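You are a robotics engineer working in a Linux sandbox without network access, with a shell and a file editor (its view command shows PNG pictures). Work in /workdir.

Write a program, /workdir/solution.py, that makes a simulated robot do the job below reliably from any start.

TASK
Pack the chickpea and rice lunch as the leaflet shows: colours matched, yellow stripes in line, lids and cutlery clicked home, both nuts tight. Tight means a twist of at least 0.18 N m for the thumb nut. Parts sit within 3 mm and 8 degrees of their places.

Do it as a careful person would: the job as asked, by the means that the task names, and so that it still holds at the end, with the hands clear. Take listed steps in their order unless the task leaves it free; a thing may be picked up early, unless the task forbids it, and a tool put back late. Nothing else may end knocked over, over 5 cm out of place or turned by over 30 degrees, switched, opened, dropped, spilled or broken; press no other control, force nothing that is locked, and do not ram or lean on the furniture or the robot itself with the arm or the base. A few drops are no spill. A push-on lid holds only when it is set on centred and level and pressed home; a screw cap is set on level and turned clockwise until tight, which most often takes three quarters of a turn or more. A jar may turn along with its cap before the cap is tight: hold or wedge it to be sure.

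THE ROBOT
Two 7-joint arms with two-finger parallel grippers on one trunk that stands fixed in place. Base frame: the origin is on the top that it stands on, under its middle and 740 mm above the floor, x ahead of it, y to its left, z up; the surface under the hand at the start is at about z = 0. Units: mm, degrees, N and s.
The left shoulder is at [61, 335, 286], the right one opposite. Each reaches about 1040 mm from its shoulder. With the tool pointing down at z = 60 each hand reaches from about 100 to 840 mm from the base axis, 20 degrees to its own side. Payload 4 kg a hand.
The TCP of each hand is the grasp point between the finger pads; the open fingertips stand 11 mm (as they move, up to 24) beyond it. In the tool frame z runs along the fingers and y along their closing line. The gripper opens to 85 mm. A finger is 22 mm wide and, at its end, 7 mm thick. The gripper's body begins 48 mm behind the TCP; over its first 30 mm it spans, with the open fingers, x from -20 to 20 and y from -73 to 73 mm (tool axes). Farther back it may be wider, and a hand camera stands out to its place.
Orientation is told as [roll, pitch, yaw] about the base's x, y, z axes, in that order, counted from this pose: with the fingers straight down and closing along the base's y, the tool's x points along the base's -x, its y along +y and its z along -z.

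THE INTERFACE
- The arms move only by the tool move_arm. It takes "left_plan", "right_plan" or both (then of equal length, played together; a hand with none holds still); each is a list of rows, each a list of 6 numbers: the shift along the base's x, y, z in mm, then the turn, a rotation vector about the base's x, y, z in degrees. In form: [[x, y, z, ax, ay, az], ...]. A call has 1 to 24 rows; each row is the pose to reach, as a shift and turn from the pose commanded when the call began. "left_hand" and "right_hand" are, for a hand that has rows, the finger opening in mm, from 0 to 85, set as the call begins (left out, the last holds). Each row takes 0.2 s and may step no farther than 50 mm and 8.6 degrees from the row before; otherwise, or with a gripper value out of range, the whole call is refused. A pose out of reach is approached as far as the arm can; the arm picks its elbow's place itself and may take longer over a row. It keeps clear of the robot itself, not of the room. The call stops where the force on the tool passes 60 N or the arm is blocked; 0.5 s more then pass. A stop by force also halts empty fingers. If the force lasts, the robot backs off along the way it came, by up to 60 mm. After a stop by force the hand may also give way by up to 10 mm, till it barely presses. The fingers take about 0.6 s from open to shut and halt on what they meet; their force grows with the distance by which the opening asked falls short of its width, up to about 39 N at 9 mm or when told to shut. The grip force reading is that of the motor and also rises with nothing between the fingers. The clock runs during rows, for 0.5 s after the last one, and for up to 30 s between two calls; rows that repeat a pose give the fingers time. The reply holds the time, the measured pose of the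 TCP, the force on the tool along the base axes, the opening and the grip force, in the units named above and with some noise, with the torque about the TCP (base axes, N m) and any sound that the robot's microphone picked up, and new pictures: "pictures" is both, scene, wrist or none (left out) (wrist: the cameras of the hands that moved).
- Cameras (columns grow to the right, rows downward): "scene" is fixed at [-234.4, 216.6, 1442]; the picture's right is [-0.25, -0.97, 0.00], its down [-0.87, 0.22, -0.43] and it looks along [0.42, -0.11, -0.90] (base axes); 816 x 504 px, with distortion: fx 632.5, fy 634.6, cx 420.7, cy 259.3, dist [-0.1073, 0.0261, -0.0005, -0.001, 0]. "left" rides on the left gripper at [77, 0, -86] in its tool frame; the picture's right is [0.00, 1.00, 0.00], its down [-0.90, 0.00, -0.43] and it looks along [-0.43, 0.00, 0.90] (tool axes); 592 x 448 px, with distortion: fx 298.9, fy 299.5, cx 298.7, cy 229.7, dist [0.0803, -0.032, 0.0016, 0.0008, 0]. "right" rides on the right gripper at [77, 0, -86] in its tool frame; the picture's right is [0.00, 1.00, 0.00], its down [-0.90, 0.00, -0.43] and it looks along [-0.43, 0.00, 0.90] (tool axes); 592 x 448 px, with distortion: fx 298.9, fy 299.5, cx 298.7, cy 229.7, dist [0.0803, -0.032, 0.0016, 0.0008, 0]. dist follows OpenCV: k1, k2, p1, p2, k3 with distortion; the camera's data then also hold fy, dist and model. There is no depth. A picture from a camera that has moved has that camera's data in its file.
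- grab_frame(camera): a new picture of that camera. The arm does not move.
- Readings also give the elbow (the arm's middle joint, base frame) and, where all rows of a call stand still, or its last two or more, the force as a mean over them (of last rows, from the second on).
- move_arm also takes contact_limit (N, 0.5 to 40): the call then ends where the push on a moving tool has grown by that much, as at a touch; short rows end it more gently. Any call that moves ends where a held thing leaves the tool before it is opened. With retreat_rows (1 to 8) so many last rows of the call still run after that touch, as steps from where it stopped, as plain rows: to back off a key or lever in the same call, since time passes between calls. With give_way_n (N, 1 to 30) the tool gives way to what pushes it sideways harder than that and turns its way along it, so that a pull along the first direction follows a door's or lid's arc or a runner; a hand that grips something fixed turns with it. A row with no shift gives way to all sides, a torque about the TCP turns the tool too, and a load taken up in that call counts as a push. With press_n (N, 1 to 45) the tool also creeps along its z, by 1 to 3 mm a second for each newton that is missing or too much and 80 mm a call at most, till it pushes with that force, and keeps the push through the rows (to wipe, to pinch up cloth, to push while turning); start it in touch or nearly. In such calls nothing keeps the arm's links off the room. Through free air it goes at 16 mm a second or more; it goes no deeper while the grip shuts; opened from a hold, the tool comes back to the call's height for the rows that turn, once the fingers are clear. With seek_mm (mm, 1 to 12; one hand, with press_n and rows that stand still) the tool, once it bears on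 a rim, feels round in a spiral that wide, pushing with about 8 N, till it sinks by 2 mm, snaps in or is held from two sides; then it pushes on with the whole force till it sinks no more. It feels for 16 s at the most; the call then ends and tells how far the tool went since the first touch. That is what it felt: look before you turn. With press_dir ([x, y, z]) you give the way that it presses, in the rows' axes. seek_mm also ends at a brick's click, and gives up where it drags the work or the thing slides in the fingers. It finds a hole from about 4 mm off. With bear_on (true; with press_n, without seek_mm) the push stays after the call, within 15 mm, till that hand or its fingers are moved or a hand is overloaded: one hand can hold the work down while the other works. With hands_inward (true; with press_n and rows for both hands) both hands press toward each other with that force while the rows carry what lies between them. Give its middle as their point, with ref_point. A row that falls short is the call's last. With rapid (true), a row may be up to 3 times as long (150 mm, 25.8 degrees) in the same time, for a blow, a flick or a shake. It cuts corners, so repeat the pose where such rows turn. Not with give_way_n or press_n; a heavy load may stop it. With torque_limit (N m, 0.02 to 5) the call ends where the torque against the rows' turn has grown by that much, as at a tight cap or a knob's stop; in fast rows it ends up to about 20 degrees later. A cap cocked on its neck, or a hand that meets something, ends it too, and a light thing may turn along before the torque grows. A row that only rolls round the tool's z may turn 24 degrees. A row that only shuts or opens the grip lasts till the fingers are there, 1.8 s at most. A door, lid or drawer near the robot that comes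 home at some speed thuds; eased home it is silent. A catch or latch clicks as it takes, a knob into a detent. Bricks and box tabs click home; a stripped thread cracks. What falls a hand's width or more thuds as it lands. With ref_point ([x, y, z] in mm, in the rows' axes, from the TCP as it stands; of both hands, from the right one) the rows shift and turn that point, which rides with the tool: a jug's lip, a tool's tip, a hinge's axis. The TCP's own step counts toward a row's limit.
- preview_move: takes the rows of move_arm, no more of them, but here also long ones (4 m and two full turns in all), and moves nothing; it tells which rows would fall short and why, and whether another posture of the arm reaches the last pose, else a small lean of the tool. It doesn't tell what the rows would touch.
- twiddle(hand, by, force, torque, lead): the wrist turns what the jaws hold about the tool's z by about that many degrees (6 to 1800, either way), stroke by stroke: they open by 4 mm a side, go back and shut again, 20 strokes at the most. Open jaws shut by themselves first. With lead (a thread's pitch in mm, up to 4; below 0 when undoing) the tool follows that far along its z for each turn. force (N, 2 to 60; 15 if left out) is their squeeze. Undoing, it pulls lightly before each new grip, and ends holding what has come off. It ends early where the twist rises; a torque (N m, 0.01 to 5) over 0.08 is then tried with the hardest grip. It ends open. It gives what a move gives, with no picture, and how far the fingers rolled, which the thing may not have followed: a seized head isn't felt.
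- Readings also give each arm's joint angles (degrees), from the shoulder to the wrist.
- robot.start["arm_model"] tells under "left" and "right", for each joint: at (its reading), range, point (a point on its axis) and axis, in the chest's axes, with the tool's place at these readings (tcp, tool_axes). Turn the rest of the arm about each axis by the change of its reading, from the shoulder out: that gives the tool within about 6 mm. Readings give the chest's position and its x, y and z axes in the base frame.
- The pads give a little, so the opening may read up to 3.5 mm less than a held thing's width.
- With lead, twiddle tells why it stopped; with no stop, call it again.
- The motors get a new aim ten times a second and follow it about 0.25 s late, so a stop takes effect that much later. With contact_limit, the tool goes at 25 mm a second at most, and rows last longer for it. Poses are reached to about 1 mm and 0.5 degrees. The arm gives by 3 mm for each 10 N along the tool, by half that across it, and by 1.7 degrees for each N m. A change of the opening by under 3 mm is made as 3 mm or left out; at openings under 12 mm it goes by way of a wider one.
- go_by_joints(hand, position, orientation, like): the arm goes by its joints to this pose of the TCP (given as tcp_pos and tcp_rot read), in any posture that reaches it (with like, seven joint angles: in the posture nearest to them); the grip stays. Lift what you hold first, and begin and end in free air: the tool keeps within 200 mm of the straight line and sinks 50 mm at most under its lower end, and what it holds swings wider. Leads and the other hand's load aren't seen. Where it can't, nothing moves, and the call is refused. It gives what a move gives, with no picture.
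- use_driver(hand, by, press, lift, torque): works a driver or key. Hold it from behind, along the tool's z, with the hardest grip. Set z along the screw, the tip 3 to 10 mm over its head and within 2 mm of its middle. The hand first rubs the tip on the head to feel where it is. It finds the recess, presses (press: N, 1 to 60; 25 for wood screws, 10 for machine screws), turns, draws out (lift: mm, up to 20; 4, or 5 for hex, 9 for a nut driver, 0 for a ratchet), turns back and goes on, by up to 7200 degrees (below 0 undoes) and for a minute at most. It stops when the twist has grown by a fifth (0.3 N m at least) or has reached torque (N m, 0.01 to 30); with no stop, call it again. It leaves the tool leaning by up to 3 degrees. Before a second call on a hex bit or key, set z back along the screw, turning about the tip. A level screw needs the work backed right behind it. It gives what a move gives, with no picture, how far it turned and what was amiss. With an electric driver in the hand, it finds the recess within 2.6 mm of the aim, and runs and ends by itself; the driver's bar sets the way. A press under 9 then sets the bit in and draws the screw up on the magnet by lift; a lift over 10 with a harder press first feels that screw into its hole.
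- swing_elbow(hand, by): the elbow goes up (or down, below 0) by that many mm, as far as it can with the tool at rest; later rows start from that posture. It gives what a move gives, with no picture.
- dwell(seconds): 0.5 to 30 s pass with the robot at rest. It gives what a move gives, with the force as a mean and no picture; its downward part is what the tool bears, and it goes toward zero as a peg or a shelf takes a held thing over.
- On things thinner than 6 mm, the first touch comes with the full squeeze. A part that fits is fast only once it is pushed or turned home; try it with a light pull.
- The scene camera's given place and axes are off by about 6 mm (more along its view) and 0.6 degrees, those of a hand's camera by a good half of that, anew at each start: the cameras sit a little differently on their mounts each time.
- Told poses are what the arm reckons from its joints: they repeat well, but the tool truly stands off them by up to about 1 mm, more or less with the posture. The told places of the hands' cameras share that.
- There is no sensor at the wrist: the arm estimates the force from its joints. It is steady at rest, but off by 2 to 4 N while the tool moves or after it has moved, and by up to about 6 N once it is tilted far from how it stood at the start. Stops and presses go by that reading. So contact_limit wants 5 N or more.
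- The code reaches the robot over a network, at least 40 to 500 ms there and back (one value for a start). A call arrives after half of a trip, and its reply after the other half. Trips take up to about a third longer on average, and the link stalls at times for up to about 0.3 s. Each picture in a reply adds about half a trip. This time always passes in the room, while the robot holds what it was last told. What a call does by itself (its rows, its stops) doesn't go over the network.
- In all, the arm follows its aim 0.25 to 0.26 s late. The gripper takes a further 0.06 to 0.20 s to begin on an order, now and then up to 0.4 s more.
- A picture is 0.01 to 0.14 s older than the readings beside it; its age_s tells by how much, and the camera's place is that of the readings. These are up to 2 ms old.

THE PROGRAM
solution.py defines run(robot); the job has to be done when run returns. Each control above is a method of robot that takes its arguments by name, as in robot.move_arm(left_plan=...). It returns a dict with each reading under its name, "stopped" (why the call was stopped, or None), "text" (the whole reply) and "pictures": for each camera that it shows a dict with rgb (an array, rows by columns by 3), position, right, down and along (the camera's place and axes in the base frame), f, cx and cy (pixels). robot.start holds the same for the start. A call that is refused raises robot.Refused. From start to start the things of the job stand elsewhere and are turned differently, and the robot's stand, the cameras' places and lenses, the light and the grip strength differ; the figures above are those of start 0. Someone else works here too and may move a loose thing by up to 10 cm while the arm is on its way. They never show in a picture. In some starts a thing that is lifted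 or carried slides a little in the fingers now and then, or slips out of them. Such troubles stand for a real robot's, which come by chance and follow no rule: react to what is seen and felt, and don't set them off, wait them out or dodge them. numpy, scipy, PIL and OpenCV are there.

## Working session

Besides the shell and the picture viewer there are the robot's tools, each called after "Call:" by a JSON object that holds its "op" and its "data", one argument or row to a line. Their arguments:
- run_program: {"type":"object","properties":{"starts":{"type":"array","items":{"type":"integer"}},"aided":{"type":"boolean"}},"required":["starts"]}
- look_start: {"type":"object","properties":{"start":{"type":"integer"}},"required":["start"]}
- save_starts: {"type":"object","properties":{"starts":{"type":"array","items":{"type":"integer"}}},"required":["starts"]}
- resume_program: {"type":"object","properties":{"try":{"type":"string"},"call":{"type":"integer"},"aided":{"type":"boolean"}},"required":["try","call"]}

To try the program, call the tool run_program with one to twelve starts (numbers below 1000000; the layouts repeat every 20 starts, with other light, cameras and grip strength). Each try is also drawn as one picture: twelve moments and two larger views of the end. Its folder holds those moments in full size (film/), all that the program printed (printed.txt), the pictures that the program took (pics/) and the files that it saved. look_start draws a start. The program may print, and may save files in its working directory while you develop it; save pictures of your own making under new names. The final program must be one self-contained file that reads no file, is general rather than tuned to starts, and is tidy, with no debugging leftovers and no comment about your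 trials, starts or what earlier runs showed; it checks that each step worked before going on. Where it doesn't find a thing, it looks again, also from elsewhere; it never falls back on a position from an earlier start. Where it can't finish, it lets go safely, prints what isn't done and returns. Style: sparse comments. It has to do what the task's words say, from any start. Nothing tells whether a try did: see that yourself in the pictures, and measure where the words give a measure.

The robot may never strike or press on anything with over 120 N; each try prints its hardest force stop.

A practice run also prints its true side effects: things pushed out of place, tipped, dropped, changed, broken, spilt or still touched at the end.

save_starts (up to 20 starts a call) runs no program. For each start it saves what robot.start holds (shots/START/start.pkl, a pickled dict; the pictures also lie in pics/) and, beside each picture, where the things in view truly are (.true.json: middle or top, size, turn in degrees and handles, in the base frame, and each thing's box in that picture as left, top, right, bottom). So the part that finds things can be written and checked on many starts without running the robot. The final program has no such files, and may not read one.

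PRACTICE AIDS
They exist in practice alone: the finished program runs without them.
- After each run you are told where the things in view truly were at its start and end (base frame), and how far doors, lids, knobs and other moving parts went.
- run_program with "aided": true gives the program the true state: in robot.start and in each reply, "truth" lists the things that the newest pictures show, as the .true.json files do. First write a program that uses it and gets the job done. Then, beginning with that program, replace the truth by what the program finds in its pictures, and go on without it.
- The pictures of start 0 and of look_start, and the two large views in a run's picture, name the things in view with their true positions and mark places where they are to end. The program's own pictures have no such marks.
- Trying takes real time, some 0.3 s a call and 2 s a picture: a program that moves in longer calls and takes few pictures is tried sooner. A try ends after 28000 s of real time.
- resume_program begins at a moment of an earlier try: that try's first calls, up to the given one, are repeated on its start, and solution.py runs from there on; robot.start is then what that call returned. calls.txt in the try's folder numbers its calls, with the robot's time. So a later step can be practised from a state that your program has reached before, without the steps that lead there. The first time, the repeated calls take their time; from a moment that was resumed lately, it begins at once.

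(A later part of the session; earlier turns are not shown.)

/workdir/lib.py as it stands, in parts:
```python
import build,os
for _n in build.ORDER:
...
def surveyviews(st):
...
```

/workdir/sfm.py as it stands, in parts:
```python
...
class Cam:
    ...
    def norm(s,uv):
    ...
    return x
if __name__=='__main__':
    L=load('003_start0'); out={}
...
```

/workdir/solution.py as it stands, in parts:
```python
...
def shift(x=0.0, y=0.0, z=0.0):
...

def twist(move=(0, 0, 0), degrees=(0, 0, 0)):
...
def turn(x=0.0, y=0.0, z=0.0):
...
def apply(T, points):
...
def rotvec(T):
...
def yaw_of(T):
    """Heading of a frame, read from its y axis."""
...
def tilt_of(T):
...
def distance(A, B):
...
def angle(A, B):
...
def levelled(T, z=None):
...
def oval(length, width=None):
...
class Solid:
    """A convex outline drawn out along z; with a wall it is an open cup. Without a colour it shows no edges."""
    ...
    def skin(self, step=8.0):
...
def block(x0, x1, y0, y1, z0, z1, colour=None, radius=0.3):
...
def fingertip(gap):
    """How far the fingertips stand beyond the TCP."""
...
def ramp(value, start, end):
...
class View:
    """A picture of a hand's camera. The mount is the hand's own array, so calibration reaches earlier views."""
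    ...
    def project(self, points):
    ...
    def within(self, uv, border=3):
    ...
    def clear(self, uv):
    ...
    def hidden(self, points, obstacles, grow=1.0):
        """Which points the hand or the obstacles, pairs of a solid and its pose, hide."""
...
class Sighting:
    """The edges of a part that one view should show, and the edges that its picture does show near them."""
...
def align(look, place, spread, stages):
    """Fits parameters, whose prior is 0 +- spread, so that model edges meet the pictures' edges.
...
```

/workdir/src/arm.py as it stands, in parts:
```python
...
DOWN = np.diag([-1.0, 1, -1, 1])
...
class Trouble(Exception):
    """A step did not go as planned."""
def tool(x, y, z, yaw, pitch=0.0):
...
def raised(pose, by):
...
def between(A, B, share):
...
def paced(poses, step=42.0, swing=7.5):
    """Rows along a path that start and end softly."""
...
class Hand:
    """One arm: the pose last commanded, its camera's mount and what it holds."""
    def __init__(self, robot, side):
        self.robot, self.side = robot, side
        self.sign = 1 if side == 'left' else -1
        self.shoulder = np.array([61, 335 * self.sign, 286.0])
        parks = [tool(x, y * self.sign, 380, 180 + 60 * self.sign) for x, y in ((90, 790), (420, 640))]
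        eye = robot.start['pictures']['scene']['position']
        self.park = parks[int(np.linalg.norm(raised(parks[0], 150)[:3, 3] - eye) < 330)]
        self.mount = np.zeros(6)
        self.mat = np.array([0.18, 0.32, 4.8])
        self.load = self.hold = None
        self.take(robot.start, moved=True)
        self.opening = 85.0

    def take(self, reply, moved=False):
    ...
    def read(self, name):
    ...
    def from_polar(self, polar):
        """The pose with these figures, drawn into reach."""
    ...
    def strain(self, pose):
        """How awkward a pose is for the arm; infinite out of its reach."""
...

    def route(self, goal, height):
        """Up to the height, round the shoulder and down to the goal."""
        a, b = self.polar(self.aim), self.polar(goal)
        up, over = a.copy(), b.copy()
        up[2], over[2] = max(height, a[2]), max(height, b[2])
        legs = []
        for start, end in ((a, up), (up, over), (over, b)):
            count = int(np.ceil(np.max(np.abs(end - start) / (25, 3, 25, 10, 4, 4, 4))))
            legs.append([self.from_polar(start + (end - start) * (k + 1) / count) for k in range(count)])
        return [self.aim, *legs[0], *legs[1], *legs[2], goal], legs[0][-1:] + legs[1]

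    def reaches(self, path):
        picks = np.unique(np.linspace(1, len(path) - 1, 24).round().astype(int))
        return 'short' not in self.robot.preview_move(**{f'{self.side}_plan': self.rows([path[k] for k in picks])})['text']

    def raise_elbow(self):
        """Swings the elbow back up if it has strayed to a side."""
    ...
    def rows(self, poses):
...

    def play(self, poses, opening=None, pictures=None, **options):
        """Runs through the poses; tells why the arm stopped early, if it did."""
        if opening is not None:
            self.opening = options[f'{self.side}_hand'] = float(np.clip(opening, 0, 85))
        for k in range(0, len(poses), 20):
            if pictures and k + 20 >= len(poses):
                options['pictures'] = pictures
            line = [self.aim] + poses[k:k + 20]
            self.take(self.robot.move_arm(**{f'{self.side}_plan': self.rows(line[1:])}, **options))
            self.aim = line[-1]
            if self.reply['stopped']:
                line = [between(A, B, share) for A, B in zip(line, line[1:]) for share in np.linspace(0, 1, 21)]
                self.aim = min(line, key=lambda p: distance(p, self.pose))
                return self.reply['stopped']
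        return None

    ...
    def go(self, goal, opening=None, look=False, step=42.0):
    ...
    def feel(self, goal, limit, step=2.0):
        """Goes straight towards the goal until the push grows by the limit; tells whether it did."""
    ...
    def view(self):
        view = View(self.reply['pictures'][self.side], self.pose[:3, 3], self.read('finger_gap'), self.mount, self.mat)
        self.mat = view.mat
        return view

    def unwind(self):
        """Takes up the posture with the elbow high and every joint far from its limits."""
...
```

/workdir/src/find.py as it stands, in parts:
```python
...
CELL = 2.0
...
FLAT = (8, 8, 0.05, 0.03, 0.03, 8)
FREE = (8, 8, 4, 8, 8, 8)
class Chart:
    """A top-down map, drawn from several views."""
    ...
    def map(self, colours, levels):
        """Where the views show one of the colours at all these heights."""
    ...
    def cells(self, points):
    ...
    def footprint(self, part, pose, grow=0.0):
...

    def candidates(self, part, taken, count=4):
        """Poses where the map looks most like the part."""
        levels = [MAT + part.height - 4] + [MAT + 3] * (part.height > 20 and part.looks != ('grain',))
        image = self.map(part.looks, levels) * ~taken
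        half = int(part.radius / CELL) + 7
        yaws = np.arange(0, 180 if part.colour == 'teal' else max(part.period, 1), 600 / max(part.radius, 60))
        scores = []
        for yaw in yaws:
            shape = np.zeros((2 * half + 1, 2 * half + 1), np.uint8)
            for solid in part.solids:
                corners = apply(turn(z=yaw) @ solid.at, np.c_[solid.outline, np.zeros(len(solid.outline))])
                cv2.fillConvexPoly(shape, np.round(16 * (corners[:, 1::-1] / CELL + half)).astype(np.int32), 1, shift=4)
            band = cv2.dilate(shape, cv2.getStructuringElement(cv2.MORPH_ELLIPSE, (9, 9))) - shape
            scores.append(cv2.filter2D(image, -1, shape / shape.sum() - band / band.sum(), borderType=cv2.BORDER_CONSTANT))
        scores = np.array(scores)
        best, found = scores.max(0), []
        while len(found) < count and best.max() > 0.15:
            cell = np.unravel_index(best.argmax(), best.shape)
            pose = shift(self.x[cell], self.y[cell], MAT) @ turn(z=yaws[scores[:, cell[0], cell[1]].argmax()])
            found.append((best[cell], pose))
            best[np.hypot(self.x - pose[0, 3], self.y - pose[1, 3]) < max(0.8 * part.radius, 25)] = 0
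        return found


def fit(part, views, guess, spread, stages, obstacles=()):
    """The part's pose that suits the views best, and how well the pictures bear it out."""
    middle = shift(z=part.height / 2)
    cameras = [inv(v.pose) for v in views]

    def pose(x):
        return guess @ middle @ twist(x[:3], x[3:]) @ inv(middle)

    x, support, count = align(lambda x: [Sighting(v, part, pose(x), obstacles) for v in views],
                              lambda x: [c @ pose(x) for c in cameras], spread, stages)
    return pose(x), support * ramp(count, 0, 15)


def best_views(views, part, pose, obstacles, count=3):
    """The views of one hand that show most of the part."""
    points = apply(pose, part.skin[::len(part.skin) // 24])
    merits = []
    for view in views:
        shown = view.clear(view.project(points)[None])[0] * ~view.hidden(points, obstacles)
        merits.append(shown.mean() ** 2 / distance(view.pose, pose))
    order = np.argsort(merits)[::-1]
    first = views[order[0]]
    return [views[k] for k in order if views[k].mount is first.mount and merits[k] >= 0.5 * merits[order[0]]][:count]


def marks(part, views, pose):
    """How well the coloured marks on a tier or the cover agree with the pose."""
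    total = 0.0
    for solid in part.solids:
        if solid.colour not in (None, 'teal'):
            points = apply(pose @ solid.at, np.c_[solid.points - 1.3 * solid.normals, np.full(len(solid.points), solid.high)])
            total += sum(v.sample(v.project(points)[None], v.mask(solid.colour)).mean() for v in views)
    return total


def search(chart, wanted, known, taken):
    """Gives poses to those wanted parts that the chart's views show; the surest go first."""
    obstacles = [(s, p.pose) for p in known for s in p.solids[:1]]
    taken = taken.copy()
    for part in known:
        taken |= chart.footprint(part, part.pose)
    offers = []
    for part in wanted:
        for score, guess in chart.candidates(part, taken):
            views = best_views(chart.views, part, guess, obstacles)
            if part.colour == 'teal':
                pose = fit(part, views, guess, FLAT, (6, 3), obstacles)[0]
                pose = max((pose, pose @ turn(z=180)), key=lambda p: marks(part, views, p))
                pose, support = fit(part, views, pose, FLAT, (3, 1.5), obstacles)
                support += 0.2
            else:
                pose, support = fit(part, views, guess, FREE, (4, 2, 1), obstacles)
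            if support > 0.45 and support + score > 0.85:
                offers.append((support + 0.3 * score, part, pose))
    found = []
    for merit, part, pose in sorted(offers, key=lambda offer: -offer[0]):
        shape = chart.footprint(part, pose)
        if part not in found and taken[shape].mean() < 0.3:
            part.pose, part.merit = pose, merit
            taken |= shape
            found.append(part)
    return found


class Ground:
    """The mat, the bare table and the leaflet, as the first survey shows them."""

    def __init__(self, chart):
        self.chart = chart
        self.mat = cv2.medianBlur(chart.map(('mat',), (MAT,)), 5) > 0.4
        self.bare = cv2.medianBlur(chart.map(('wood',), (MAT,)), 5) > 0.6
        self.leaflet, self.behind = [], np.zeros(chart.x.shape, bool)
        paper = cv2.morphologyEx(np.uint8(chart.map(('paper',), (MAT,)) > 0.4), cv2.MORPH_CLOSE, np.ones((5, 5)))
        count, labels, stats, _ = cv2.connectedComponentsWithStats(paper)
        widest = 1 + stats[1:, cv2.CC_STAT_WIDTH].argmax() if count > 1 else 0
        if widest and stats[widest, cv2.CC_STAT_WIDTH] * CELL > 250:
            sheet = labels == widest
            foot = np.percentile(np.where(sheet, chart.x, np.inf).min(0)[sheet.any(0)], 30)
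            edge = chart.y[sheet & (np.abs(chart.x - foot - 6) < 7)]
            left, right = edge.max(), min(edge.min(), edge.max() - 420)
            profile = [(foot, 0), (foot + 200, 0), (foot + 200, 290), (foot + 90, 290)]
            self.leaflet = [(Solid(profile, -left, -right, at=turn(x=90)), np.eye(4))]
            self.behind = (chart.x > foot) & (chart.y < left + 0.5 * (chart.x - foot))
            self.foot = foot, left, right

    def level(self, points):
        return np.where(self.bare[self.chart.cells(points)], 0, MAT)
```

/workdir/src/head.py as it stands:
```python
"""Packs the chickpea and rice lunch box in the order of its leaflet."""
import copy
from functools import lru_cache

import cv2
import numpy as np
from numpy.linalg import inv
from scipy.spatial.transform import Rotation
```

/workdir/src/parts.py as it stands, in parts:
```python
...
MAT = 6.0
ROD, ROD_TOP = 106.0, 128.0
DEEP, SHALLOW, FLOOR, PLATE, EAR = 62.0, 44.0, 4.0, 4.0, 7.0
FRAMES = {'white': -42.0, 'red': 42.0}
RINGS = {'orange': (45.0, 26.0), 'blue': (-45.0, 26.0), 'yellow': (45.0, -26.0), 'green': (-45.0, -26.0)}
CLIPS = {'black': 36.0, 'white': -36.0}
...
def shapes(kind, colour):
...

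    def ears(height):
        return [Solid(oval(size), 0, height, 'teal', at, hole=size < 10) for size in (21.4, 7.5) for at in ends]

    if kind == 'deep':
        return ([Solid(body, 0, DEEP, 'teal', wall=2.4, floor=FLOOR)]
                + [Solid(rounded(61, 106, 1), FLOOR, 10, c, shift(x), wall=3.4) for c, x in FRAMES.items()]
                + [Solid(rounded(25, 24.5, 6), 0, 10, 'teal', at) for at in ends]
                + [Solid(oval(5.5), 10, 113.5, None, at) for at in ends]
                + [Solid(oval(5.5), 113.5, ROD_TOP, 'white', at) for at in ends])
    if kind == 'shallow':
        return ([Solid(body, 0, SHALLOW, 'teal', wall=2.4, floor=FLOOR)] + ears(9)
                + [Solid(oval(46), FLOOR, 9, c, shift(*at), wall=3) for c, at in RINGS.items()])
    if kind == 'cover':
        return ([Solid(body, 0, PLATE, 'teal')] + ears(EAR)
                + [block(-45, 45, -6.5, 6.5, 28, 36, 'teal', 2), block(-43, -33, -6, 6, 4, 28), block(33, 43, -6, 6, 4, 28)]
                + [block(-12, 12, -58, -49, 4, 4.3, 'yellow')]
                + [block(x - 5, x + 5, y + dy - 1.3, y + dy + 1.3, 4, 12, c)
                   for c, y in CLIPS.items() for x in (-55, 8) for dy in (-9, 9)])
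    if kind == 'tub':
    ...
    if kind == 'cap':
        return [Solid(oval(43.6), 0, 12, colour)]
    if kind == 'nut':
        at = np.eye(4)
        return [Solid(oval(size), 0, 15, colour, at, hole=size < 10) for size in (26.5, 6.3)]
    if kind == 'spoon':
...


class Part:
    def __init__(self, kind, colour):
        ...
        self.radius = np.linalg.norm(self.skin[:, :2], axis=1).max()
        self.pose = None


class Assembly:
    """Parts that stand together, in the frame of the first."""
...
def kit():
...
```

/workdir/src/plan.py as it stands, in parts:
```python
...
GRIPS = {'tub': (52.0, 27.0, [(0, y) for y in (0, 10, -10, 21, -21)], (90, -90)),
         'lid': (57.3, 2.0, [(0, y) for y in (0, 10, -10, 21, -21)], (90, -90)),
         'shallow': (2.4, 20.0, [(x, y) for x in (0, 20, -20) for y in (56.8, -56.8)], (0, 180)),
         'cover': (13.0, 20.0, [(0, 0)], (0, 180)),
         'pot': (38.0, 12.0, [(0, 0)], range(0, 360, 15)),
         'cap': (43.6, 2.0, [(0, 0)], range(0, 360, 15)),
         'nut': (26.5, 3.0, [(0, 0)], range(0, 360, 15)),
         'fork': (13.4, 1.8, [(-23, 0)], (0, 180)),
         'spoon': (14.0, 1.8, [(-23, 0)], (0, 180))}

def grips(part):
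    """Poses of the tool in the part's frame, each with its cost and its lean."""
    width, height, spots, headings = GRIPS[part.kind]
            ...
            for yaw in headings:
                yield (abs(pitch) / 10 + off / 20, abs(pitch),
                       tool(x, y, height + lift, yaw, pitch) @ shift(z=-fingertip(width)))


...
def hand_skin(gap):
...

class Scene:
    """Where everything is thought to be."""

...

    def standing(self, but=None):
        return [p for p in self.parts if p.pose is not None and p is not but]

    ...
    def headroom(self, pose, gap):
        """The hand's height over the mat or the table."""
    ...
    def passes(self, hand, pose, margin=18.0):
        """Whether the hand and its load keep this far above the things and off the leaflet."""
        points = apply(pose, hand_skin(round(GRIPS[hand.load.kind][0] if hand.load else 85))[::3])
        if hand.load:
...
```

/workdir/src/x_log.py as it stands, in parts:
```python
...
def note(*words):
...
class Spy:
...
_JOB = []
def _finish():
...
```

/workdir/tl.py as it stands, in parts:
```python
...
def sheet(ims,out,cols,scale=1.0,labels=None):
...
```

```bash
cd /workdir; python3 - <<'E'
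p='src/parts.py'; s=open(p).read()
s=s.replace("62.0, 44.0, 4.0, 4.0, 7.0","62.0, 44.0, 4.0, 5.0, 8.0")
s=s.replace("""    if kind == 'deep':
        return ([""","""    if kind == 'rods':
        return [Solid(oval(5.4), 114, ROD_TOP - 0.3, 'steel', at) for at in ends]
    if kind == 'deep':
        return ([""")
s=s.replace("""                + [Solid(oval(5.5), 10, 113.5, None, at) for at in ends]
                + [Solid(oval(5.5), 113.5, ROD_TOP, 'white', at) for at in ends])""","""                + [Solid(oval(5.4), 10, 114, None, at) for at in ends] + shapes('rods', 'steel'))""")
s=s.replace("for size in (21.4, 7.5)","for size in (21.4, 7.7)").replace("ears(9)","ears(9.5)")
s=s.replace("Solid(oval(46), FLOOR, 9, c, shift(*at), wall=3)","Solid(oval(45.4), FLOOR, 10, c, shift(*at), wall=2.8)")
s=s.replace("[Solid(body, 0, PLATE, 'teal')]","[Solid(body, 0, PLATE - 0.3, 'teal')]")
s=s.replace("block(-45, 45, -6.5, 6.5, 28, 36, 'teal', 2), block(-43, -33, -6, 6, 4, 28), block(33, 43, -6, 6, 4, 28)","block(-44.4, 44.4, -6, 6, 26, 35, 'teal', 2), block(-43, -33, -6, 6, 5, 26), block(33, 43, -6, 6, 5, 26)")
s=s.replace("block(-12, 12, -58, -49, 4, 4.3, 'yellow')","block(-12, 12, -58.4, -49, 5.2, 5.6, 'yellow')")
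s=s.replace("y + dy + 1.3, 4, 12, c)","y + dy + 1.3, PLATE, 13.5, c)")
s=s.replace("oval(43.6)","oval(42.6)").replace("0, 15, colour, at, hole=size < 10) for size in (26.5, 6.3)","0, 15.7, colour, at, hole=size < 10) for size in (26.5, 6.7)")
s=s.replace("        self.pose = None\n","        self.pose = self.last = None\n\n    def lose(self, pose):\n        self.pose, self.last = None, pose\n")
open(p,'w').write(s)

p='src/find.py'; s=open(p).read()
s=s.replace('''    def candidates(self, part, taken, count=4):
        """Poses where the map looks most like the part."""
        levels = [MAT + part.height - 4] + [MAT + 3] * (''','''    def candidates(self, part, taken, level=MAT, count=4):
        """Poses on this level where the map looks most like the part."""
        levels = [level + part.height - 4] + [level + 3] * (''')
s=s.replace("pose = shift(self.x[cell], self.y[cell], MAT)","pose = shift(self.x[cell], self.y[cell], level)")
a=s.index("def best_views"); b=s.index("def marks")
s=s[:a]+'''def shown(view, part, pose, obstacles):
    """The share of the part that the view can show."""
    points = apply(pose, part.skin[::max(1, len(part.skin) // 24)])
    return np.mean(view.within(view.project(points)) & ~view.hidden(points, obstacles, 3))


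def best_views(views, part, pose, obstacles, count=3):
    """The views of one hand that show most of the part."""
    merits = [shown(view, part, pose, obstacles) ** 2 / distance(view.pose, pose) for view in views]
    order = np.argsort(merits)[::-1]
    first = views[order[0]]
    return [views[k] for k in order if views[k].mount is first.mount and merits[k] >= 0.5 * merits[order[0]]][:count]


'''+s[b:]
a=s.index("def search("); b=s.index("class Ground")
s=s[:a]+'''def search(chart, wanted, known, taken, levels=(MAT,)):
    """Gives poses to those wanted parts that the chart's views show on these levels; the surest go first."""
    obstacles = [(s, p.pose) for p in known for s in p.solids[:1]]
    taken = taken.copy()
    for part in known:
        if part.pose[2, 3] + part.height > min(levels) + 1 and min(levels) == MAT:
            taken |= chart.footprint(part, part.pose)
    offers = []
    for part in wanted:
        for score, guess in (offer for level in levels for offer in chart.candidates(part, taken, level)):
            views = best_views(chart.views, part, guess, obstacles)
            if part.colour == 'teal':
                pose = fit(part, views, guess, FLAT, (6, 3), obstacles)[0]
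                pose = max((pose, pose @ turn(z=180)), key=lambda p: marks(part, views, p))
                pose, support = fit(part, views, pose, FLAT, (3, 1.5), obstacles)
                support += 0.2
            else:
                pose, support = fit(part, views, guess, FREE, (4, 2, 1), obstacles)
            if support > 0.45 and support + score > 0.85:
                offers.append((support + 0.3 * score, part, pose))
    for _, part, pose in sorted(offers, key=lambda offer: -offer[0]):
        shape = chart.footprint(part, pose)
        if part.pose is None and taken[shape].mean() < 0.3:
            part.pose = pose
            taken |= shape


'''+s[b:]
s=s.replace("        if part.pose[2, 3] + part.height > min(levels) + 1 and min(levels) == MAT:\n            taken |= chart.footprint(part, part.pose)\n","        taken |= chart.footprint(part, part.pose) & (MAT in levels)\n")
s=s.replace("            self.foot = foot, left, right\n","")
s=s.replace('''        self.mat = cv2.medianBlur(chart.map(('mat',), (MAT,)), 5) > 0.4
''','')
s=s.replace('''
    def level(self, points):''','''        patches = cv2.morphologyEx(np.uint8(chart.map(('mat',), (MAT,)) > 0.4), cv2.MORPH_OPEN, np.ones((9, 9)))
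        self.mat = (cv2.morphologyEx(patches, cv2.MORPH_CLOSE, np.ones((75, 75))) > 0) & ~self.bare & ~self.behind

    def level(self, points):''')
open(p,'w').write(s)

p='src/arm.py'; s=open(p).read()
a=s.index("    def route("); b=s.index("    def reaches(")
s=s[:a]+'''    def route(self, goal, clear):
        """Round the shoulder to the goal, no higher than it takes for each pose to be clear."""
        a, b = self.polar(self.aim), self.polar(goal)
        count = int(np.ceil(np.max(np.abs(b - a) / (20, 2.5, np.inf, 8, 4, 4, 4)) + 1e-6))
        line = np.linspace(a, b, count + 1)
        for polar in line:
            polar[2] = min(a[2], b[2])
            while polar[2] < 370 and not clear(self.from_polar(polar)):
                polar[2] += 12
        z = np.maximum(line[:, 2], np.r_[a[2], np.zeros(count - 1), b[2]])
        steps = np.abs(np.arange(count + 1)[:, None] - np.arange(count + 1))
        z = (z - 25 * np.maximum(steps - 1, 0)).max(1)
        line[:, 2] = np.minimum(np.maximum.accumulate(z), np.maximum.accumulate(z[::-1])[::-1])
        if count == 1 and all(clear(pose) for pose in (self.aim, goal)):
            return [self.aim, goal]
        return [self.aim, *(self.from_polar(polar) for polar in line), goal]

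'''+s[b:]
a=s.index("    def play("); b=s.index("    def go(")
s=s[:a]+'''    def play(self, poses, opening=None, look=False, **options):
        """Runs through the poses; tells why the arm stopped early, if it did."""
        if opening is not None:
            options[f'{self.side}_hand'] = float(np.clip(opening, 0, 85))
        self.heard = False
        for k in range(0, len(poses), 24):
            if look and k + 24 >= len(poses):
                options['pictures'] = 'wrist'
            line = [self.aim] + poses[k:k + 24]
            self.take(self.robot.move_arm(**{f'{self.side}_plan': self.rows(line[1:])}, **options))
            self.aim = line[-1]
            self.heard |= 'snap' in self.reply['text'] or 'click' in self.reply['text']
            if self.load and self.read('finger_gap') < GRIPS[self.load.kind][0] / 2:
                part, self.load, self.aim = self.load, None, self.pose
                part.lose(self.pose @ self.hold)
                raise Trouble(f'the {part.name} slipped out of the fingers')
            if self.reply['stopped']:
                line = [between(A, B, share) for A, B in zip(line, line[1:]) for share in np.linspace(0, 1, 21)]
                self.aim = min(line, key=lambda p: distance(p, self.pose))
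                return self.reply['stopped']
        return None

    def follow(self, path, opening=None, look=False, step=42.0):
        """Moves through free air."""
        poses = paced(path, step)
        stopped = self.play(poses + poses[-1:] * (2 * look), opening, look)
        if stopped or distance(self.pose, self.aim) > 7 or angle(self.pose, self.aim) > 3:
            self.aim = self.pose
            raise Trouble(f'the {self.side} arm did not get through ({stopped or "it fell short"})')
        if look:
            self.aim = between(self.aim, self.pose, 0.5 if distance(self.aim, self.pose) < 1.5 else 0.9)
            return self.view()

'''+s[b:]
s=s.replace('''        view = View(self.reply['pictures'][self.side], self.pose[:3, 3], self.read('finger_gap'), self.mount, self.mat)
        self.mat = view.mat
        return view
''','''        self.seen = View(self.reply['pictures'][self.side], self.pose[:3, 3], self.read('finger_gap'), self.mount, self.mat)
        self.mat = self.seen.mat
        return self.seen
''')
s=s.replace("        self.load = self.hold = None\n        self.take(robot.start, moved=True)\n        self.opening = 85.0\n","        self.load = self.hold = self.seen = None\n        self.heard = False\n        self.take(robot.start, moved=True)\n")
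open(p,'w').write(s)

p='src/plan.py'; s=open(p).read()
s=s.replace("'cover': (13.0,","'cover': (12.2,").replace("'nut': (26.5,","'nut': (26.9,").replace("'fork': (13.4,","'fork': (14.2,").replace("'spoon': (14.0,","'spoon': (14.2,").replace("'shallow': (2.4,","'shallow': (2.8,")
a=s.index("class Scene"); b=s.index("    def standing(")
s=s[:a]+'''class Seat:
    """A place on a packed part. The entry is the height over it at which a load first meets the guide."""

    def __init__(self, host, at, entry, guide=None):
        self.host, self.at, self.entry, self.guide = host, at, entry, guide or host

    @property
    def pose(self):
        return self.host.pose @ self.at


class Scene:
    """Where everything is thought to be."""

    def __init__(self):
        self.parts = kit()
        self.deep, self.shallow, self.cover = self.parts[:3]
        self.rods = Part('rods', 'steel')
        self.ground = None
        self.fixtures = [(Solid(oval(104), 0, 345), shift(60, y)) for y in (-332, 332)]
        self.packed = [self.deep]

    def seats(self, part):
        """The places that the leaflet allows for the part."""
        kind, colour = part.kind, part.colour
        if kind == 'tub':
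            bases = [(self.deep, shift(FRAMES[colour], 0, FLOOR), 6)]
        elif kind == 'pot':
            bases = [(self.shallow, shift(*RINGS[colour], FLOOR), 6)]
        elif kind in ('lid', 'cap'):
            host = next(p for p in self.packed if p.colour == colour and p.kind == {'lid': 'tub', 'cap': 'pot'}[kind])
            bases = [(host, shift(z=host.height - 8), 8)]
        elif kind in ('fork', 'spoon'):
            bases = [(self.cover, shift(0, CLIPS[colour], PLATE), 8.5)]
        else:
            z = {'shallow': DEEP, 'cover': DEEP + SHALLOW, 'nut': DEEP + SHALLOW + EAR}[kind]
            spots = [shift(x, 0, z) for x in ((-ROD, ROD) if kind == 'nut' else (0,))]
            bases = [(self.deep, at, ROD_TOP - z, self.rods) for at in spots
                     if not any(p.kind == kind and distance(p.pose, self.deep.pose @ at) < 50 for p in self.packed)]
        turns = {0: range(0, 360, 15), 180: (0, 180), 360: (0,)}[part.period]
        return [Seat(host, at @ turn(z=yaw), *rest) for host, at, *rest in bases for yaw in turns]

    def loose(self):
        return [p for p in self.parts if p not in self.packed]

'''+s[b:]
s=s.replace('''        points = apply(pose, hand_skin(round(GRIPS[hand.load.kind][0] if hand.load else 85))[::3])''','''        if self.ground is None:
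            return pose[2, 3] > 320
        points = apply(pose, hand_skin(round(GRIPS[hand.load.kind][0] if hand.load else 85))[::3])''')
open(p,'w').write(s)
E
cat > src/look.py <<'E'
# ---------------------------------------------------------------- getting about and looking

SURVEY = {'left': [(330, 580), (540, 450), (300, 350), (300, 120), (540, 200)],
          'right': [(300, -260), (540, -180), (520, 50), (300, -40)]}
SEATED = (0.8, 0.8, 0.01, 0.01, 0.01, 0.7)


class Looker(Scene):
    """Keeps the scene true to the pictures. One hand works at a time; the other is parked."""

    def __init__(self, robot):
        super().__init__()
        self.robot = robot
        self.hands = [Hand(robot, 'left'), Hand(robot, 'right')]
        self.busy = None
        self.surveys = 0

    def travel(self, hand, goal, opening=None, look=False):
        """Goes to the goal over everything that stands in the way."""
        if self.busy not in (None, hand):
            self.travel(self.busy, self.busy.park)
        self.busy = hand
        hand.raise_elbow()
        path = hand.route(goal, lambda pose: self.passes(hand, pose))
        if not hand.reaches(path):
            raise Trouble(f'the {hand.side} arm cannot get there')
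        return hand.follow(path, opening, look)

    def viewpoint(self, hand, pose, up, back=0.0):
        """The nearest pose above the given one that is within reach and clear of things."""
        polar = hand.polar(raised(pose, up) @ shift(x=-back))
        polar[3] = np.clip(polar[3], 20, 340)
        changes = sorted(((out, rise) for out in (0, -30, 30, -60, 60, -90) for rise in range(0, 200, 12)),
                         key=lambda c: 2 * abs(c[0]) + c[1])
        for out, rise in changes:
            pose = hand.from_polar(polar + (out, 0, rise, 0, 0, 0, 0))
            if self.passes(hand, pose):
                return pose
        raise Trouble('there is no room to look from')

    def look_round(self, hand, pose, stations):
        """Views of a spot from several rolls of the hand and heights."""
        bearing = hand.polar(levelled(pose) @ DOWN)[1]
        return [self.travel(hand, self.viewpoint(hand, tool(*pose[:2, 3], 0, bearing + roll), height), 85, look=True)
                for roll, height in stations]

    def nearest(self, pose):
        """The hand that looks at the spot most easily."""
        return min(self.hands, key=lambda h: abs(np.hypot(*(pose[:2, 3] - h.shoulder[:2])) - 440) + 120 * (h is not self.busy))

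    def survey(self):
        """Views of the whole table, each time from other places."""
        dx, dy, swing = ((0, 0, 0), (-45, 60, 30), (30, -60, -30))[self.surveys % 3]
        self.surveys += 1
        return [self.travel(hand, hand.from_polar(hand.polar(tool(x + dx, y + dy, 330, (90 + swing) * hand.sign))), 85, look=True)
                for hand in self.hands for x, y in SURVEY[hand.side]]

    def take_stock(self):
        for hand in self.hands[::-1]:
            hand.unwind()
            hand.follow(hand.route(hand.park, lambda pose: self.passes(hand, pose)), 85)
        views = self.survey()
        self.ground = Ground(Chart(views))
        self.fixtures += self.ground.leaflet
        self.gather(self.ground.chart)
        while any(p.pose is None for p in self.parts) and self.surveys < 3:
            views += self.survey()
            self.gather(Chart(views))
        for hand, part in ((self.hands[1], self.cover), (self.hands[0], self.deep)):
            if not any(self.calibrate(hand, part) for _ in range(3)):
                raise Trouble(f'the {hand.side} camera gave no clear views of the {part.name}')
        self.review(views, [p for p in self.standing() if p not in (self.deep, self.cover)])

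    def gather(self, chart):
        """Searches for the missing parts on the table, the big ones first."""
        for group in (self.parts[:3], self.parts[3:], self.parts):
            search(chart, [p for p in group if p.pose is None], self.standing(), self.ground.behind)

    def review(self, views, parts):
        """Measures those of the parts that the views show, and forgets those that are gone."""
        for part in parts:
            obstacles = self.obstacles(part, part.pose)
            best = best_views(views, part, part.pose, obstacles)
            if shown(best[0], part, part.pose, obstacles) > 0.7:
                pose, support = fit(part, best, part.pose, FLAT if part.colour == 'teal' else FREE, (3, 1.5), obstacles)
                part.pose = pose
                if support < 0.3:
                    note('gone', part.name, pose, support)
                    part.lose(pose)

    def calibrate(self, hand, part):
        """Finds how the camera truly sits on the hand, from views of a part all round."""
        if part.pose is None:
            self.locate(part)
        views = self.look_round(hand, part.pose, ((320, 196), (230, 136), (140, 196), (50, 136)))
        guess, obstacles = levelled(part.pose, MAT), self.obstacles(part, part.pose)

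        def pose(x):
            hand.mount[:] = x[6:]
            return guess @ twist(x[:3], x[3:6])

        x, support, _ = align(lambda x: [Sighting(v, part, pose(x), obstacles) for v in views],
                              lambda x: [inv(inv(pose(x)) @ v.pose) for v in views],
                              (8, 8, 0.01, 0.02, 0.02, 3, 4, 4, 4, 0.5, 0.5, 0.5), (8, 5, 3, 1.5, 1, 1))
        part.pose = pose(x)
        note('mount', hand.side, x, support, part.pose)
        if support < 0.5:
            hand.mount[:] = 0
            part.lose(guess)
        return support >= 0.5

    def locate(self, part):
        """Looks for a part round the place where it was last, then in and on the box, then all over the table."""
        views = []
        if part.last is not None:
            views = self.look_round(self.nearest(part.last), part.last, ((110, 270), (250, 270)))
            self.pick_out(part, views)
        if part.pose is None:
            self.pick_out(part, views + self.survey())
        note('located', part.name, part.pose)
        if part.pose is None:
            raise Trouble(f'the {part.name} is nowhere to be seen')

    def pick_out(self, part, views):
        chart = Chart(views)
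        self.review(views, [p for p in self.loose() if p.pose is not None])
        self.gather(chart)
        if part.pose is None and self.deep.pose is not None:
            tier = max((p for p in self.packed if p.colour == 'teal'), key=lambda p: p.pose[2, 3])
            levels = {round(p.pose[2, 3] + (FLOOR if p.kind in ('deep', 'shallow') else p.height))
                      for p in self.packed if p.pose[2, 3] >= tier.pose[2, 3]}
            levels |= {round(self.seats(part)[0].pose[2, 3])}
            search(chart, [part], self.packed, ~chart.footprint(self.deep, self.deep.pose, 25), levels)

    def measure(self, part, views, obstacles):
        """The pose of a loose part: flat on the mat or the table if that suits the views, else leaning."""
        free, support = fit(part, views, part.pose, FREE, (6, 3, 1.5, 1), obstacles)
        level = MAT if free[2, 3] > MAT / 2 else 0
        flat, flat_support = fit(part, views, levelled(free, level), FLAT, (2, 1), obstacles)
        note('measure', part.name, free, support, flat, flat_support)
        lies_flat = flat_support > support - 0.04 and tilt_of(free) < 4 and abs(free[2, 3] - level) < 4
        return (flat, flat_support) if lies_flat else (free, support)

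    def beside_box(self, hand, views):
        """What may hide the box: loose parts near it, and the load as it is in each view."""
        near = [(p.solids[0], p.pose) for p in self.loose() if p.pose is not None and distance(p.pose, self.deep.pose) < 250]
        return [near + [(s, v.tool @ hand.hold) for s in (hand.load.solids if hand.load else ())] for v in views]

    def move_box(self, pose):
        change = pose @ inv(self.deep.pose)
        for part in self.packed:
            part.pose = change @ part.pose

    def measure_box(self, hand, views):
        """Fits everything that is packed so far as one body; tells whether it is still there."""
        pose, support = fit(Assembly(self.packed), views, levelled(self.deep.pose, MAT), (3, 3, 0.01, 0.01, 0.01, 2),
                            (4, 2, 1), self.beside_box(hand, views))
        note('box', pose, inv(self.deep.pose) @ pose, support)
        if support > 0.3:
            self.move_box(pose)
        return support > 0.3

    def measure_seat(self, hand, views, seat):
        """Fits just the shape that guides the load into its seat."""
        others = [(s, p.pose) for p in self.packed for s in p.solids if s not in seat.host.solids[-2:] and p is not seat.guide]
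        obstacles = [near + others for near in self.beside_box(hand, views)]
        pose, support = fit(seat.guide, views, seat.host.pose, SEATED, (2, 1, 1), obstacles)
        note('guide', seat.guide.name, inv(seat.host.pose) @ pose, support)
        if support > 0.4:
            seat.host.pose = pose

    def find_box(self):
        """Looks for the box after it has been moved."""
        hand = self.nearest(self.deep.pose)
        views = self.look_round(hand, self.deep.pose, ((110, 330), (250, 330)))
        chart, box = Chart(views), Assembly(self.packed)
        guesses = [guess @ turn(z=180 * (guess[:3, 0] @ self.deep.pose[:3, 0] < 0))
                   for _, guess in chart.candidates(self.deep, self.ground.behind)]
        pose, support = max((fit(box, views, guess, FLAT, (10, 6, 3, 1.5)) for guess in [self.deep.pose] + guesses),
                            key=lambda result: result[1])
        note('find box', pose, support)
        if support < 0.35:
            raise Trouble('the box is nowhere to be seen')
        self.move_box(levelled(pose, MAT))

    def fit_load(self, hand, view, spread, stages):
        """How the load has shifted and turned between the pads, and how well the picture bears that out."""
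        camera = inv(view.pose) @ view.tool
        x, support, _ = align(lambda x: [Sighting(view, hand.load, view.tool @ slid(hand, x))],
                              lambda x: [camera @ slid(hand, x)], spread, stages)
        return x, support


def slid(hand, change):
    pads = shift(z=fingertip(GRIPS[hand.load.kind][0]) - 8)
    return pads @ twist(change[:3], change[3:]) @ inv(pads) @ hand.hold
E
cat > src/job.py <<'E'
# ---------------------------------------------------------------- the job

STEPS = (('tub',), ('lid',), ('shallow',), ('pot',), ('cap',), ('cover',), ('nut',), ('fork', 'spoon'))
SNAPS = ('lid', 'cap', 'fork', 'spoon')
FIRM, SLIDING = (2, 0.5, 0.05, 0.05, 0.05, 1), (3, 0.5, 3, 0.05, 4, 1)
HOPS = [(0, 0)] + [(r * np.cos(a), r * np.sin(a)) for r, count in ((1.2, 6), (2.4, 10))
                   for a in np.arange(count) * 2 * np.pi / count]


class Packer(Looker):
    def __init__(self, robot):
        super().__init__(robot)
        self.failures = []
        self.doubts = []
        self.rod_views = []
        self.box_moved = False
        self.bias = np.zeros(6)

    # ---- choosing grips and places

    def cost(self, hand, part, pose, opening):
        """How bad it is to have the hand there; infinite where it would touch or has failed twice."""
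        failed = sum(h is hand and p is part and distance(pose, at) < 12 and angle(pose, at) < 12 for h, p, at in self.failures)
        least = min(self.room(raised(pose, up), opening, part) for up in (0, 25, 50))
        return np.inf if least < 1.5 or failed > 1 else 2 * ramp(least, 6, 1.5) + 0.3 * ramp(least, 20, 6) + 1.5 * failed

    def setting(self, hand, part, hold, known=None):
        """The cheapest seat for a part that is held like this."""
        known = {} if known is None else known
        best = (np.inf, None)
        for seat in self.seats(part):
            pose = seat.pose @ inv(hold)
            key = (hand.side, *np.round(pose[:3, :3].ravel(), 2), *np.round(pose[:2, 3]))
            if key not in known:
                known[key] = hand.strain(pose) + 0.5 * hand.strain(raised(pose, 90))
                if part.kind == 'nut' and tilt_of(pose @ DOWN) > 3:
                    known[key] = np.inf
                if known[key] < np.inf:
                    known[key] += self.cost(hand, part, pose, GRIPS[part.kind][0] + 6)
            best = min(best, (known[key] + angle(pose, hand.aim) / 1500 * (hand.load is part), seat), key=lambda b: b[0])
        return best

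    def choose(self, part, hands):
        """The cheapest hand and grip, with the seat that they reach, if any."""
        width = GRIPS[part.kind][0]
        offers = [(cost + hand.strain(part.pose @ grip) + 0.5 * (hand.strain(raised(part.pose @ grip, 60)) == np.inf)
                   + 0.2 * (hand is not self.busy), hand, grip) for hand in hands for cost, grip in grips(part)]
        best, known = (np.inf, None, None, None), {}
        for cost, hand, grip in sorted(offers, key=lambda offer: offer[0]):
            if cost >= best[0]:
                break
            lift = max(0, 1.5 - self.headroom(part.pose @ grip, width))
            grip = raised(grip, lift)
            cost += lift / 3 + self.cost(hand, part, part.pose @ grip, width + 12)
            if cost < best[0]:
                extra, seat = self.setting(hand, part, inv(grip), known)
                best = min(best, (cost + min(extra, 8), hand, grip, seat), key=lambda b: b[0])
        return best

    def clearing(self, hand):
        """A free spot on the mat where the load can be put down and taken anew."""
        part, chart = hand.load, self.ground.chart
        free = self.ground.mat.copy()
        for other in self.standing():
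            free &= ~chart.footprint(other, other.pose)
        space = CELL * cv2.distanceTransform(np.uint8(free), cv2.DIST_L2, 5)
        points = np.vstack([part.skin[::4] * share for share in (1, 0.6, 0.2)])
        offers = []
        for x, y, yaw in product(range(230, 560, 25), range(-300, 600, 25), range(0, 360, 30)):
            place = shift(x, y, MAT) @ turn(z=yaw)
            room, pose = space[chart.cells(apply(place, points))].min(), place @ inv(hand.hold)
            if room > 10:
                again = min(h.strain(levelled(pose) @ DOWN) for h in self.hands)
                offers.append((hand.strain(pose) + min(again, 4) + 2 * ramp(room, 70, 10)
                               + distance(place, self.deep.pose) / 500 + distance(pose, hand.aim) / 1000, place))
        for cost, place in sorted(offers, key=lambda offer: offer[0]):
            if cost + self.cost(hand, part, place @ inv(hand.hold), GRIPS[part.kind][0] + 12) < np.inf:
                return place
        raise Trouble(f'there is no room to put the {part.name} down')

    @contextmanager
    def attempt(self, hand, part, pose):
        """Counts any trouble against this pose of the hand."""
        try:
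            yield
        except Trouble:
            self.failures.append((hand, part, pose))
            raise

    # ---- taking

    def fetch(self, part):
        _, hand, grip, seat = self.choose(part, self.hands)
        if hand is None:
            raise Trouble(f'neither hand can get at the {part.name}')
        note('=====', part.name, _, hand.side, grip, seat is not None)
        with self.attempt(hand, part, part.pose @ grip):
            self.rod_views = []
            if seat and part.colour == 'teal':
                over = tool(*self.deep.pose[:2, 3], ROD_TOP, yaw_of(seat.pose @ grip))
                self.rod_views = [self.travel(hand, self.viewpoint(hand, over, 110, -15), 85, look=True)]
            self.inspect(hand, part, grip)
            _, hand, grip, seat = self.choose(part, [hand])
        if hand:
            with self.attempt(hand, part, part.pose @ grip):
                self.grasp(hand, part, grip)

    def inspect(self, hand, part, grip):
        """Measures the part from two near views on the way down to it."""
        views = [self.travel(hand, self.viewpoint(hand, part.pose @ grip, 110, 45), 85, look=True)]
        obstacles = self.obstacles(part, part.pose)
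        part.pose, support = fit(part, views, part.pose, (8, 8, 1, 1, 1, 8), (8, 4, 2), obstacles)
        if support > 0.3:
            views.append(self.travel(hand, self.viewpoint(hand, part.pose @ grip, 60, -10), look=True))
            part.pose, support = self.measure(part, views, obstacles)
        if support < 0.45:
            part.lose(part.pose)
            raise Trouble(f'the {part.name} is not where it was')

    def grasp(self, hand, part, grip):
        width, pose = GRIPS[part.kind][0], part.pose @ grip
        self.travel(hand, raised(pose, 60), width + 14)
        hand.go(raised(pose, 25))
        stopped = hand.play(paced([hand.aim, pose], 6) + [pose], look=True, contact_limit=8)
        if stopped and distance(hand.pose, pose) > 2:
            part.lose(part.pose)
            raise Trouble(f'the fingers met something at the {part.name}')
        seen, support = fit(part, [hand.view()], part.pose, (2, 2, 0.05, 0.05, 0.05, 2), (5, 3, 1.5), self.obstacles(part, pose))
        note('before', inv(part.pose) @ seen, support)
        if support < 0.3 or distance(seen, part.pose) > 4:
            part.lose(part.pose)
            raise Trouble(f'the {part.name} is not between the fingers')
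        hand.play([hand.aim] * 3, 0, look=True)
        note('grip', part.name, hand.read('finger_gap'), hand.read('grip_force'), hand.read('force'))
        if not max(width / 2, width - 4) < hand.read('finger_gap') < width + 2.5:
            hand.play([hand.aim] * 2, min(width + 14, 85))
            part.lose(part.pose)
            raise Trouble(f'the grip missed the {part.name}')
        off = inv(hand.pose) @ part.pose @ grip
        hand.load, hand.hold = part, twist(off[:3, 3] * (1, 0, 1), rotvec(off) * (0, 1, 0)) @ inv(grip)
        part.lose(part.pose)
        view = hand.view()
        x, support = self.fit_load(hand, view, FIRM, (3, 1.5, 1))
        hand.hold = slid(hand, x)
        self.bias, free = self.fit_load(hand, view, SLIDING, (3, 1.5, 1))
        note('held', x, support, self.bias, free)
        hand.go(raised(hand.aim, 30), step=15)

    def check_hold(self, hand, view):
        """Follows a load that has slid in the fingers; tells whether it is still held well enough."""
        firm, support = self.fit_load(hand, view, FIRM, (3, 1.5, 1))
        free, free_support = self.fit_load(hand, view, SLIDING, (8, 4, 2, 1, 1))
        note('hold', firm, support, free - self.bias, free_support)
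        if free_support > support + 0.08:
            note('SLID', hand.load.name)
            hand.hold = slid(hand, free - self.bias)
            return free_support > 0.4
        hand.hold = slid(hand, firm)
        return support > 0.3

    # ---- setting

    def release(self, hand):
        part, hand.load = hand.load, None
        part.pose = hand.pose @ hand.hold
        hand.play([hand.aim] * 2, GRIPS[part.kind][0] + 7)
        hand.go(raised(hand.aim, 30), step=15)

    def put_down(self, hand):
        part = hand.load
        pose = self.clearing(hand) @ inv(hand.hold)
        note('put down', part.name, pose)
        with self.attempt(hand, part, pose):
            self.travel(hand, raised(pose, 60))
            hand.go(raised(pose, 15), step=20)
            hand.feel(raised(pose, -12), 6)
        self.release(hand)
        part.pose = levelled(part.pose, MAT)

    def outlook(self, hand, seat):
        """A pose over the seat from which the camera sees it past the load."""
        view, offers = copy.copy(hand.seen), []
        for x, y in ((0, 0), (-35, 0), (-60, 0), (15, 30), (15, -30), (15, 70), (15, -70)):
            with suppress(Trouble):
                view.tool = self.viewpoint(hand, seat.pose @ inv(hand.hold) @ shift(x, y), seat.entry + 20)
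                load = [(solid, view.tool @ hand.hold) for solid in hand.load.solids]
                near = apply(seat.host.pose, seat.guide.skin)
                near = near[np.linalg.norm(near - seat.pose[:3, 3], axis=1) < hand.load.radius + 30]
                merit = np.sqrt(np.mean(view.within(view.project(near)) & ~view.hidden(near, load)))
                merit += np.sqrt(shown(view, self.deep, self.deep.pose, load)) - np.hypot(x, y) / 400
                offers.append((merit, view.tool))
        if not offers:
            raise Trouble('there is no room over the box')
        return max(offers, key=lambda offer: offer[0])[1]

    def deliver(self, hand):
        part = hand.load
        seat = self.setting(hand, part, hand.hold)[1]
        if seat is None or self.box_moved:
            return self.put_down(hand)
        with self.attempt(hand, part, seat.pose @ inv(hand.hold)):
            views = [self.travel(hand, self.outlook(hand, seat), look=True)]
            if not self.check_hold(hand, views[0]) or self.setting(hand, part, hand.hold)[1] is None:
                return self.put_down(hand)
            self.box_moved = not self.measure_box(hand, views)
            if self.box_moved:
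                raise Trouble('the box is not where it was')
            views.append(self.travel(hand, raised(seat.pose, seat.entry + 8) @ inv(hand.hold), look=True))
            if not self.check_hold(hand, views[1]):
                return self.put_down(hand)
            self.measure_box(hand, views)
            self.measure_seat(hand, self.rod_views + views, seat)
            self.lower(hand, seat)
        if part.kind == 'nut':
            self.screw(hand, seat)
        else:
            if part.kind in SNAPS:
                self.press(hand, seat)
            self.release(hand)
        self.check_seat(hand, part, seat)

    def lower(self, hand, seat):
        """Lets the load down into its seat, and feels round for the way in where it stands on an edge."""
        kind = hand.load.kind
        rest = {'lid': 4.5, 'cap': 4.5, 'fork': 6, 'spoon': 6, 'nut': 10.5}.get(kind, 3)

        def height():
            return (inv(seat.pose) @ hand.pose @ hand.hold)[2, 3]

        for x, y in HOPS:
            goal = shift(x, y) @ seat.pose @ inv(hand.hold)
            above = raised(goal, seat.entry + 2.5)
            hand.follow([hand.aim, raised(hand.aim, max(0, above[2, 3] - hand.aim[2, 3])), above], step=8)
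            if not hand.feel(raised(goal, max(seat.entry - 5, 0)), 6, 1) and seat.entry > 20:
                hand.feel(raised(goal, 5), 8, 4)
            note('  hop', x, y, inv(seat.pose) @ hand.pose @ hand.hold, hand.read('force'))
            if height() < seat.entry - 2.5 and not hand.heard:
                hand.feel(raised(goal, -8), 7, 1.5)
                note('  down', inv(seat.pose) @ hand.pose @ hand.hold, hand.read('force'))
            if height() < rest or hand.heard:
                return
        hand.go(raised(hand.aim, seat.entry + 10 - height()), step=8)
        raise Trouble(f'the {hand.load.name} does not go into its place')

    def press(self, hand, seat):
        """Presses the load home, harder each time, until it is heard to snap."""
        for force in (14, 24, 34):
            if hand.heard:
                break
            hand.feel(raised(hand.aim, -force - 6), force)
            note('  press', force, inv(seat.pose) @ hand.pose @ hand.hold, hand.heard)
        if not hand.heard:
            self.doubts.append(f'the {hand.load.name} was not heard to click home')

    def check_seat(self, hand, part, seat):
        """Counts the part as packed once a picture shows it in its place."""
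        part.pose = seat.pose
        over = tool(*seat.pose[:3, 3], yaw_of(hand.aim))
        for up, back in ((100, 0), (140, 40)):
            view = self.travel(hand, self.viewpoint(hand, over, up, back), 85, look=True)
            self.packed.append(part)
            self.measure_box(hand, [view])
            self.packed.pop()
            pose, support = fit(part, [view], seat.pose, SEATED, (3, 1.5, 1), self.obstacles(part, seat.pose))
            note('RESULT', part.name, inv(seat.pose) @ pose, support)
            if support > 0.4 and distance(pose, seat.pose) < 3:
                part.pose = pose
                self.packed.append(part)
                return
        part.lose(seat.pose)
        raise Trouble(f'the {part.name} is not seen in its place')

    # ---- the steps

    def install(self, part):
        for _ in range(16):
            try:
                if self.busy.load:
                    self.deliver(self.busy)
                elif self.box_moved:
                    self.find_box()
                    self.box_moved = False
                elif part.pose is None:
                    self.locate(part)
                else:
                    self.fetch(part)
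            except (Trouble, self.robot.Refused) as trouble:
                print(f'{trouble}; trying again')
                note('TROUBLE', trouble)
            if part in self.packed:
                return
        raise Trouble(f'the {part.name} could not be packed')

    def pack(self):
        self.take_stock()
        for kinds in STEPS:
            while parts := [p for p in self.loose() if p.kind in kinds]:
                self.install(min(parts, key=lambda p: np.inf if p.pose is None else self.choose(p, self.hands)[0]))

    def finish(self):
        """Puts down what is still held and takes the hand away."""
        hand = self.busy
        if hand and hand.load:
            with suppress(Trouble, self.robot.Refused):
                self.put_down(hand)
        if hand:
            with suppress(Trouble, self.robot.Refused):
                self.travel(hand, hand.park)


def run(robot):
    packer = Packer(robot)
    try:
        packer.pack()
    except (Trouble, robot.Refused) as trouble:
        print(f'Giving up: {trouble}.')
    packer.finish()
    undone = [f'the {part.name} is not packed' for part in packer.loose()] + packer.doubts
    print('Not done: ' + '; '.join(undone) + '.' if undone else 'The lunch is packed.')
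E
python3 - <<'E'
p='/workdir/src/head.py'; s=open(p).read()
s=s.replace("from functools import lru_cache\n","from contextlib import contextmanager, suppress\nfrom functools import lru_cache\nfrom itertools import product\n"); open(p,'w').write(s)
p='/workdir/src/plan.py'; s=open(p).read()
s=s.replace("each with its cost and its lean.","each with its cost.").replace("""                yield (abs(pitch) / 10 + off / 20, abs(pitch),
                       tool(x, y, height + lift, yaw, pitch) @ shift(z=-fingertip(width)))""","""                yield abs(pitch) / 10 + off / 20, tool(x, y, height + lift, yaw, pitch) @ shift(z=-fingertip(width))"""); open(p,'w').write(s)
p='/workdir/src/find.py'; s=open(p).read()
s=s.replace('''    """The part's pose that suits the views best, and how well the pictures bear it out."""
''','''    """The part's pose that suits the views best, and how well the pictures bear it out.

    The obstacles are one list for all views, or a list for each."""
    hiding = obstacles if obstacles and isinstance(obstacles[0], list) else [obstacles] * len(views)
''').replace("[Sighting(v, part, pose(x), obstacles) for v in views],\n                              lambda x: [c @","[Sighting(v, part, pose(x), h) for v, h in zip(views, hiding)],\n                              lambda x: [c @"); open(p,'w').write(s)
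E
cat > build.py <<'E'
import sys,os,re
ORDER=['head','geo','parts','vis','find','arm','plan','look','job']
def source(extra=()):
    return '\n\n'.join(open(f'/workdir/src/{n}.py').read() for n in list(ORDER)+list(extra) if os.path.exists(f'/workdir/src/{n}.py'))
if __name__=='__main__':
    s=source(sys.argv[1:])
    if not sys.argv[1:]: s=re.sub(r'(?m)^ *note\(.*\n','',s)
    compile(s,'solution.py','exec')
    open('/workdir/solution.py','w').write(s)
E
cat >> src/x_log.py <<'E'
_run = run
_Packer = Packer
class Packer(_Packer):
    def __init__(s, robot):
        super().__init__(robot); _JOB.append(s)
def run(robot):
    import time; t0 = time.process_time()
    try: _run(Spy(robot))
    except Exception:
        note(traceback.format_exc()); print('CRASH', traceback.format_exc()[-300:])
    note('cpu', time.process_time() - t0)
    _finish()
E
cat > src/x_nut.py <<'E'
STEPS = (('shallow',), ('cover',), ('nut',))
def _screw(self, hand, seat):
    part = hand.load
    def st(tag):
        note('   ', tag, inv(seat.pose) @ hand.pose @ hand.hold, hand.read('moment'), hand.read('finger_gap'), hand.read('joint angles')[6],
             [l for l in hand.reply['text'].split(chr(10)) if not l.startswith(('left', 'right', 'chest'))])
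    st('start'); j7 = hand.read('joint angles')[6]
    first = not any(p.kind == 'nut' for p in self.packed)
    for k in range(10):
        hand.take(self.robot.twiddle(hand=hand.side, by=360 if first else 1800, force=15, torque=0.25, lead=1.0), moved=True); st('twiddled')
        if hand.reply['stopped']: break
        if first: hand.play([hand.aim], look=False) if 0 else None
    hand.load = None; part.pose = seat.pose
    hand.play([hand.aim] * 2, 45, look=True); hand.view()
    hand.go(raised(hand.aim, 40))
    back = hand.read('joint angles')[6] - j7
    hand.follow([hand.aim @ turn(z=-back * k / 20) for k in range(21)]); note('j7', j7, hand.read('joint angles')[6])
Packer.screw = _screw
E
sed -i "s/^import build,os/import build,os\ndef note(*a): pass/" lib.py; python3 build.py x_log x_nut && python3 -c "
from lib import *
for st in (4,7,13):
    V,M=surveyviews(st); g=Ground(Chart(V)); print(st,g.mat.mean())
    cv2.imwrite(f'v/m{st}.png',np.dstack([g.mat,g.bare,g.behind]).astype(np.uint8)[::-1,::-1]*255)
sheet([cv2.imread(f'v/m{st}.png') for st in (4,7,13)],'a',3)"
```

```text
4 0.5086873267825649
7 0.4986999244142101
13 0.5018392542202066
```

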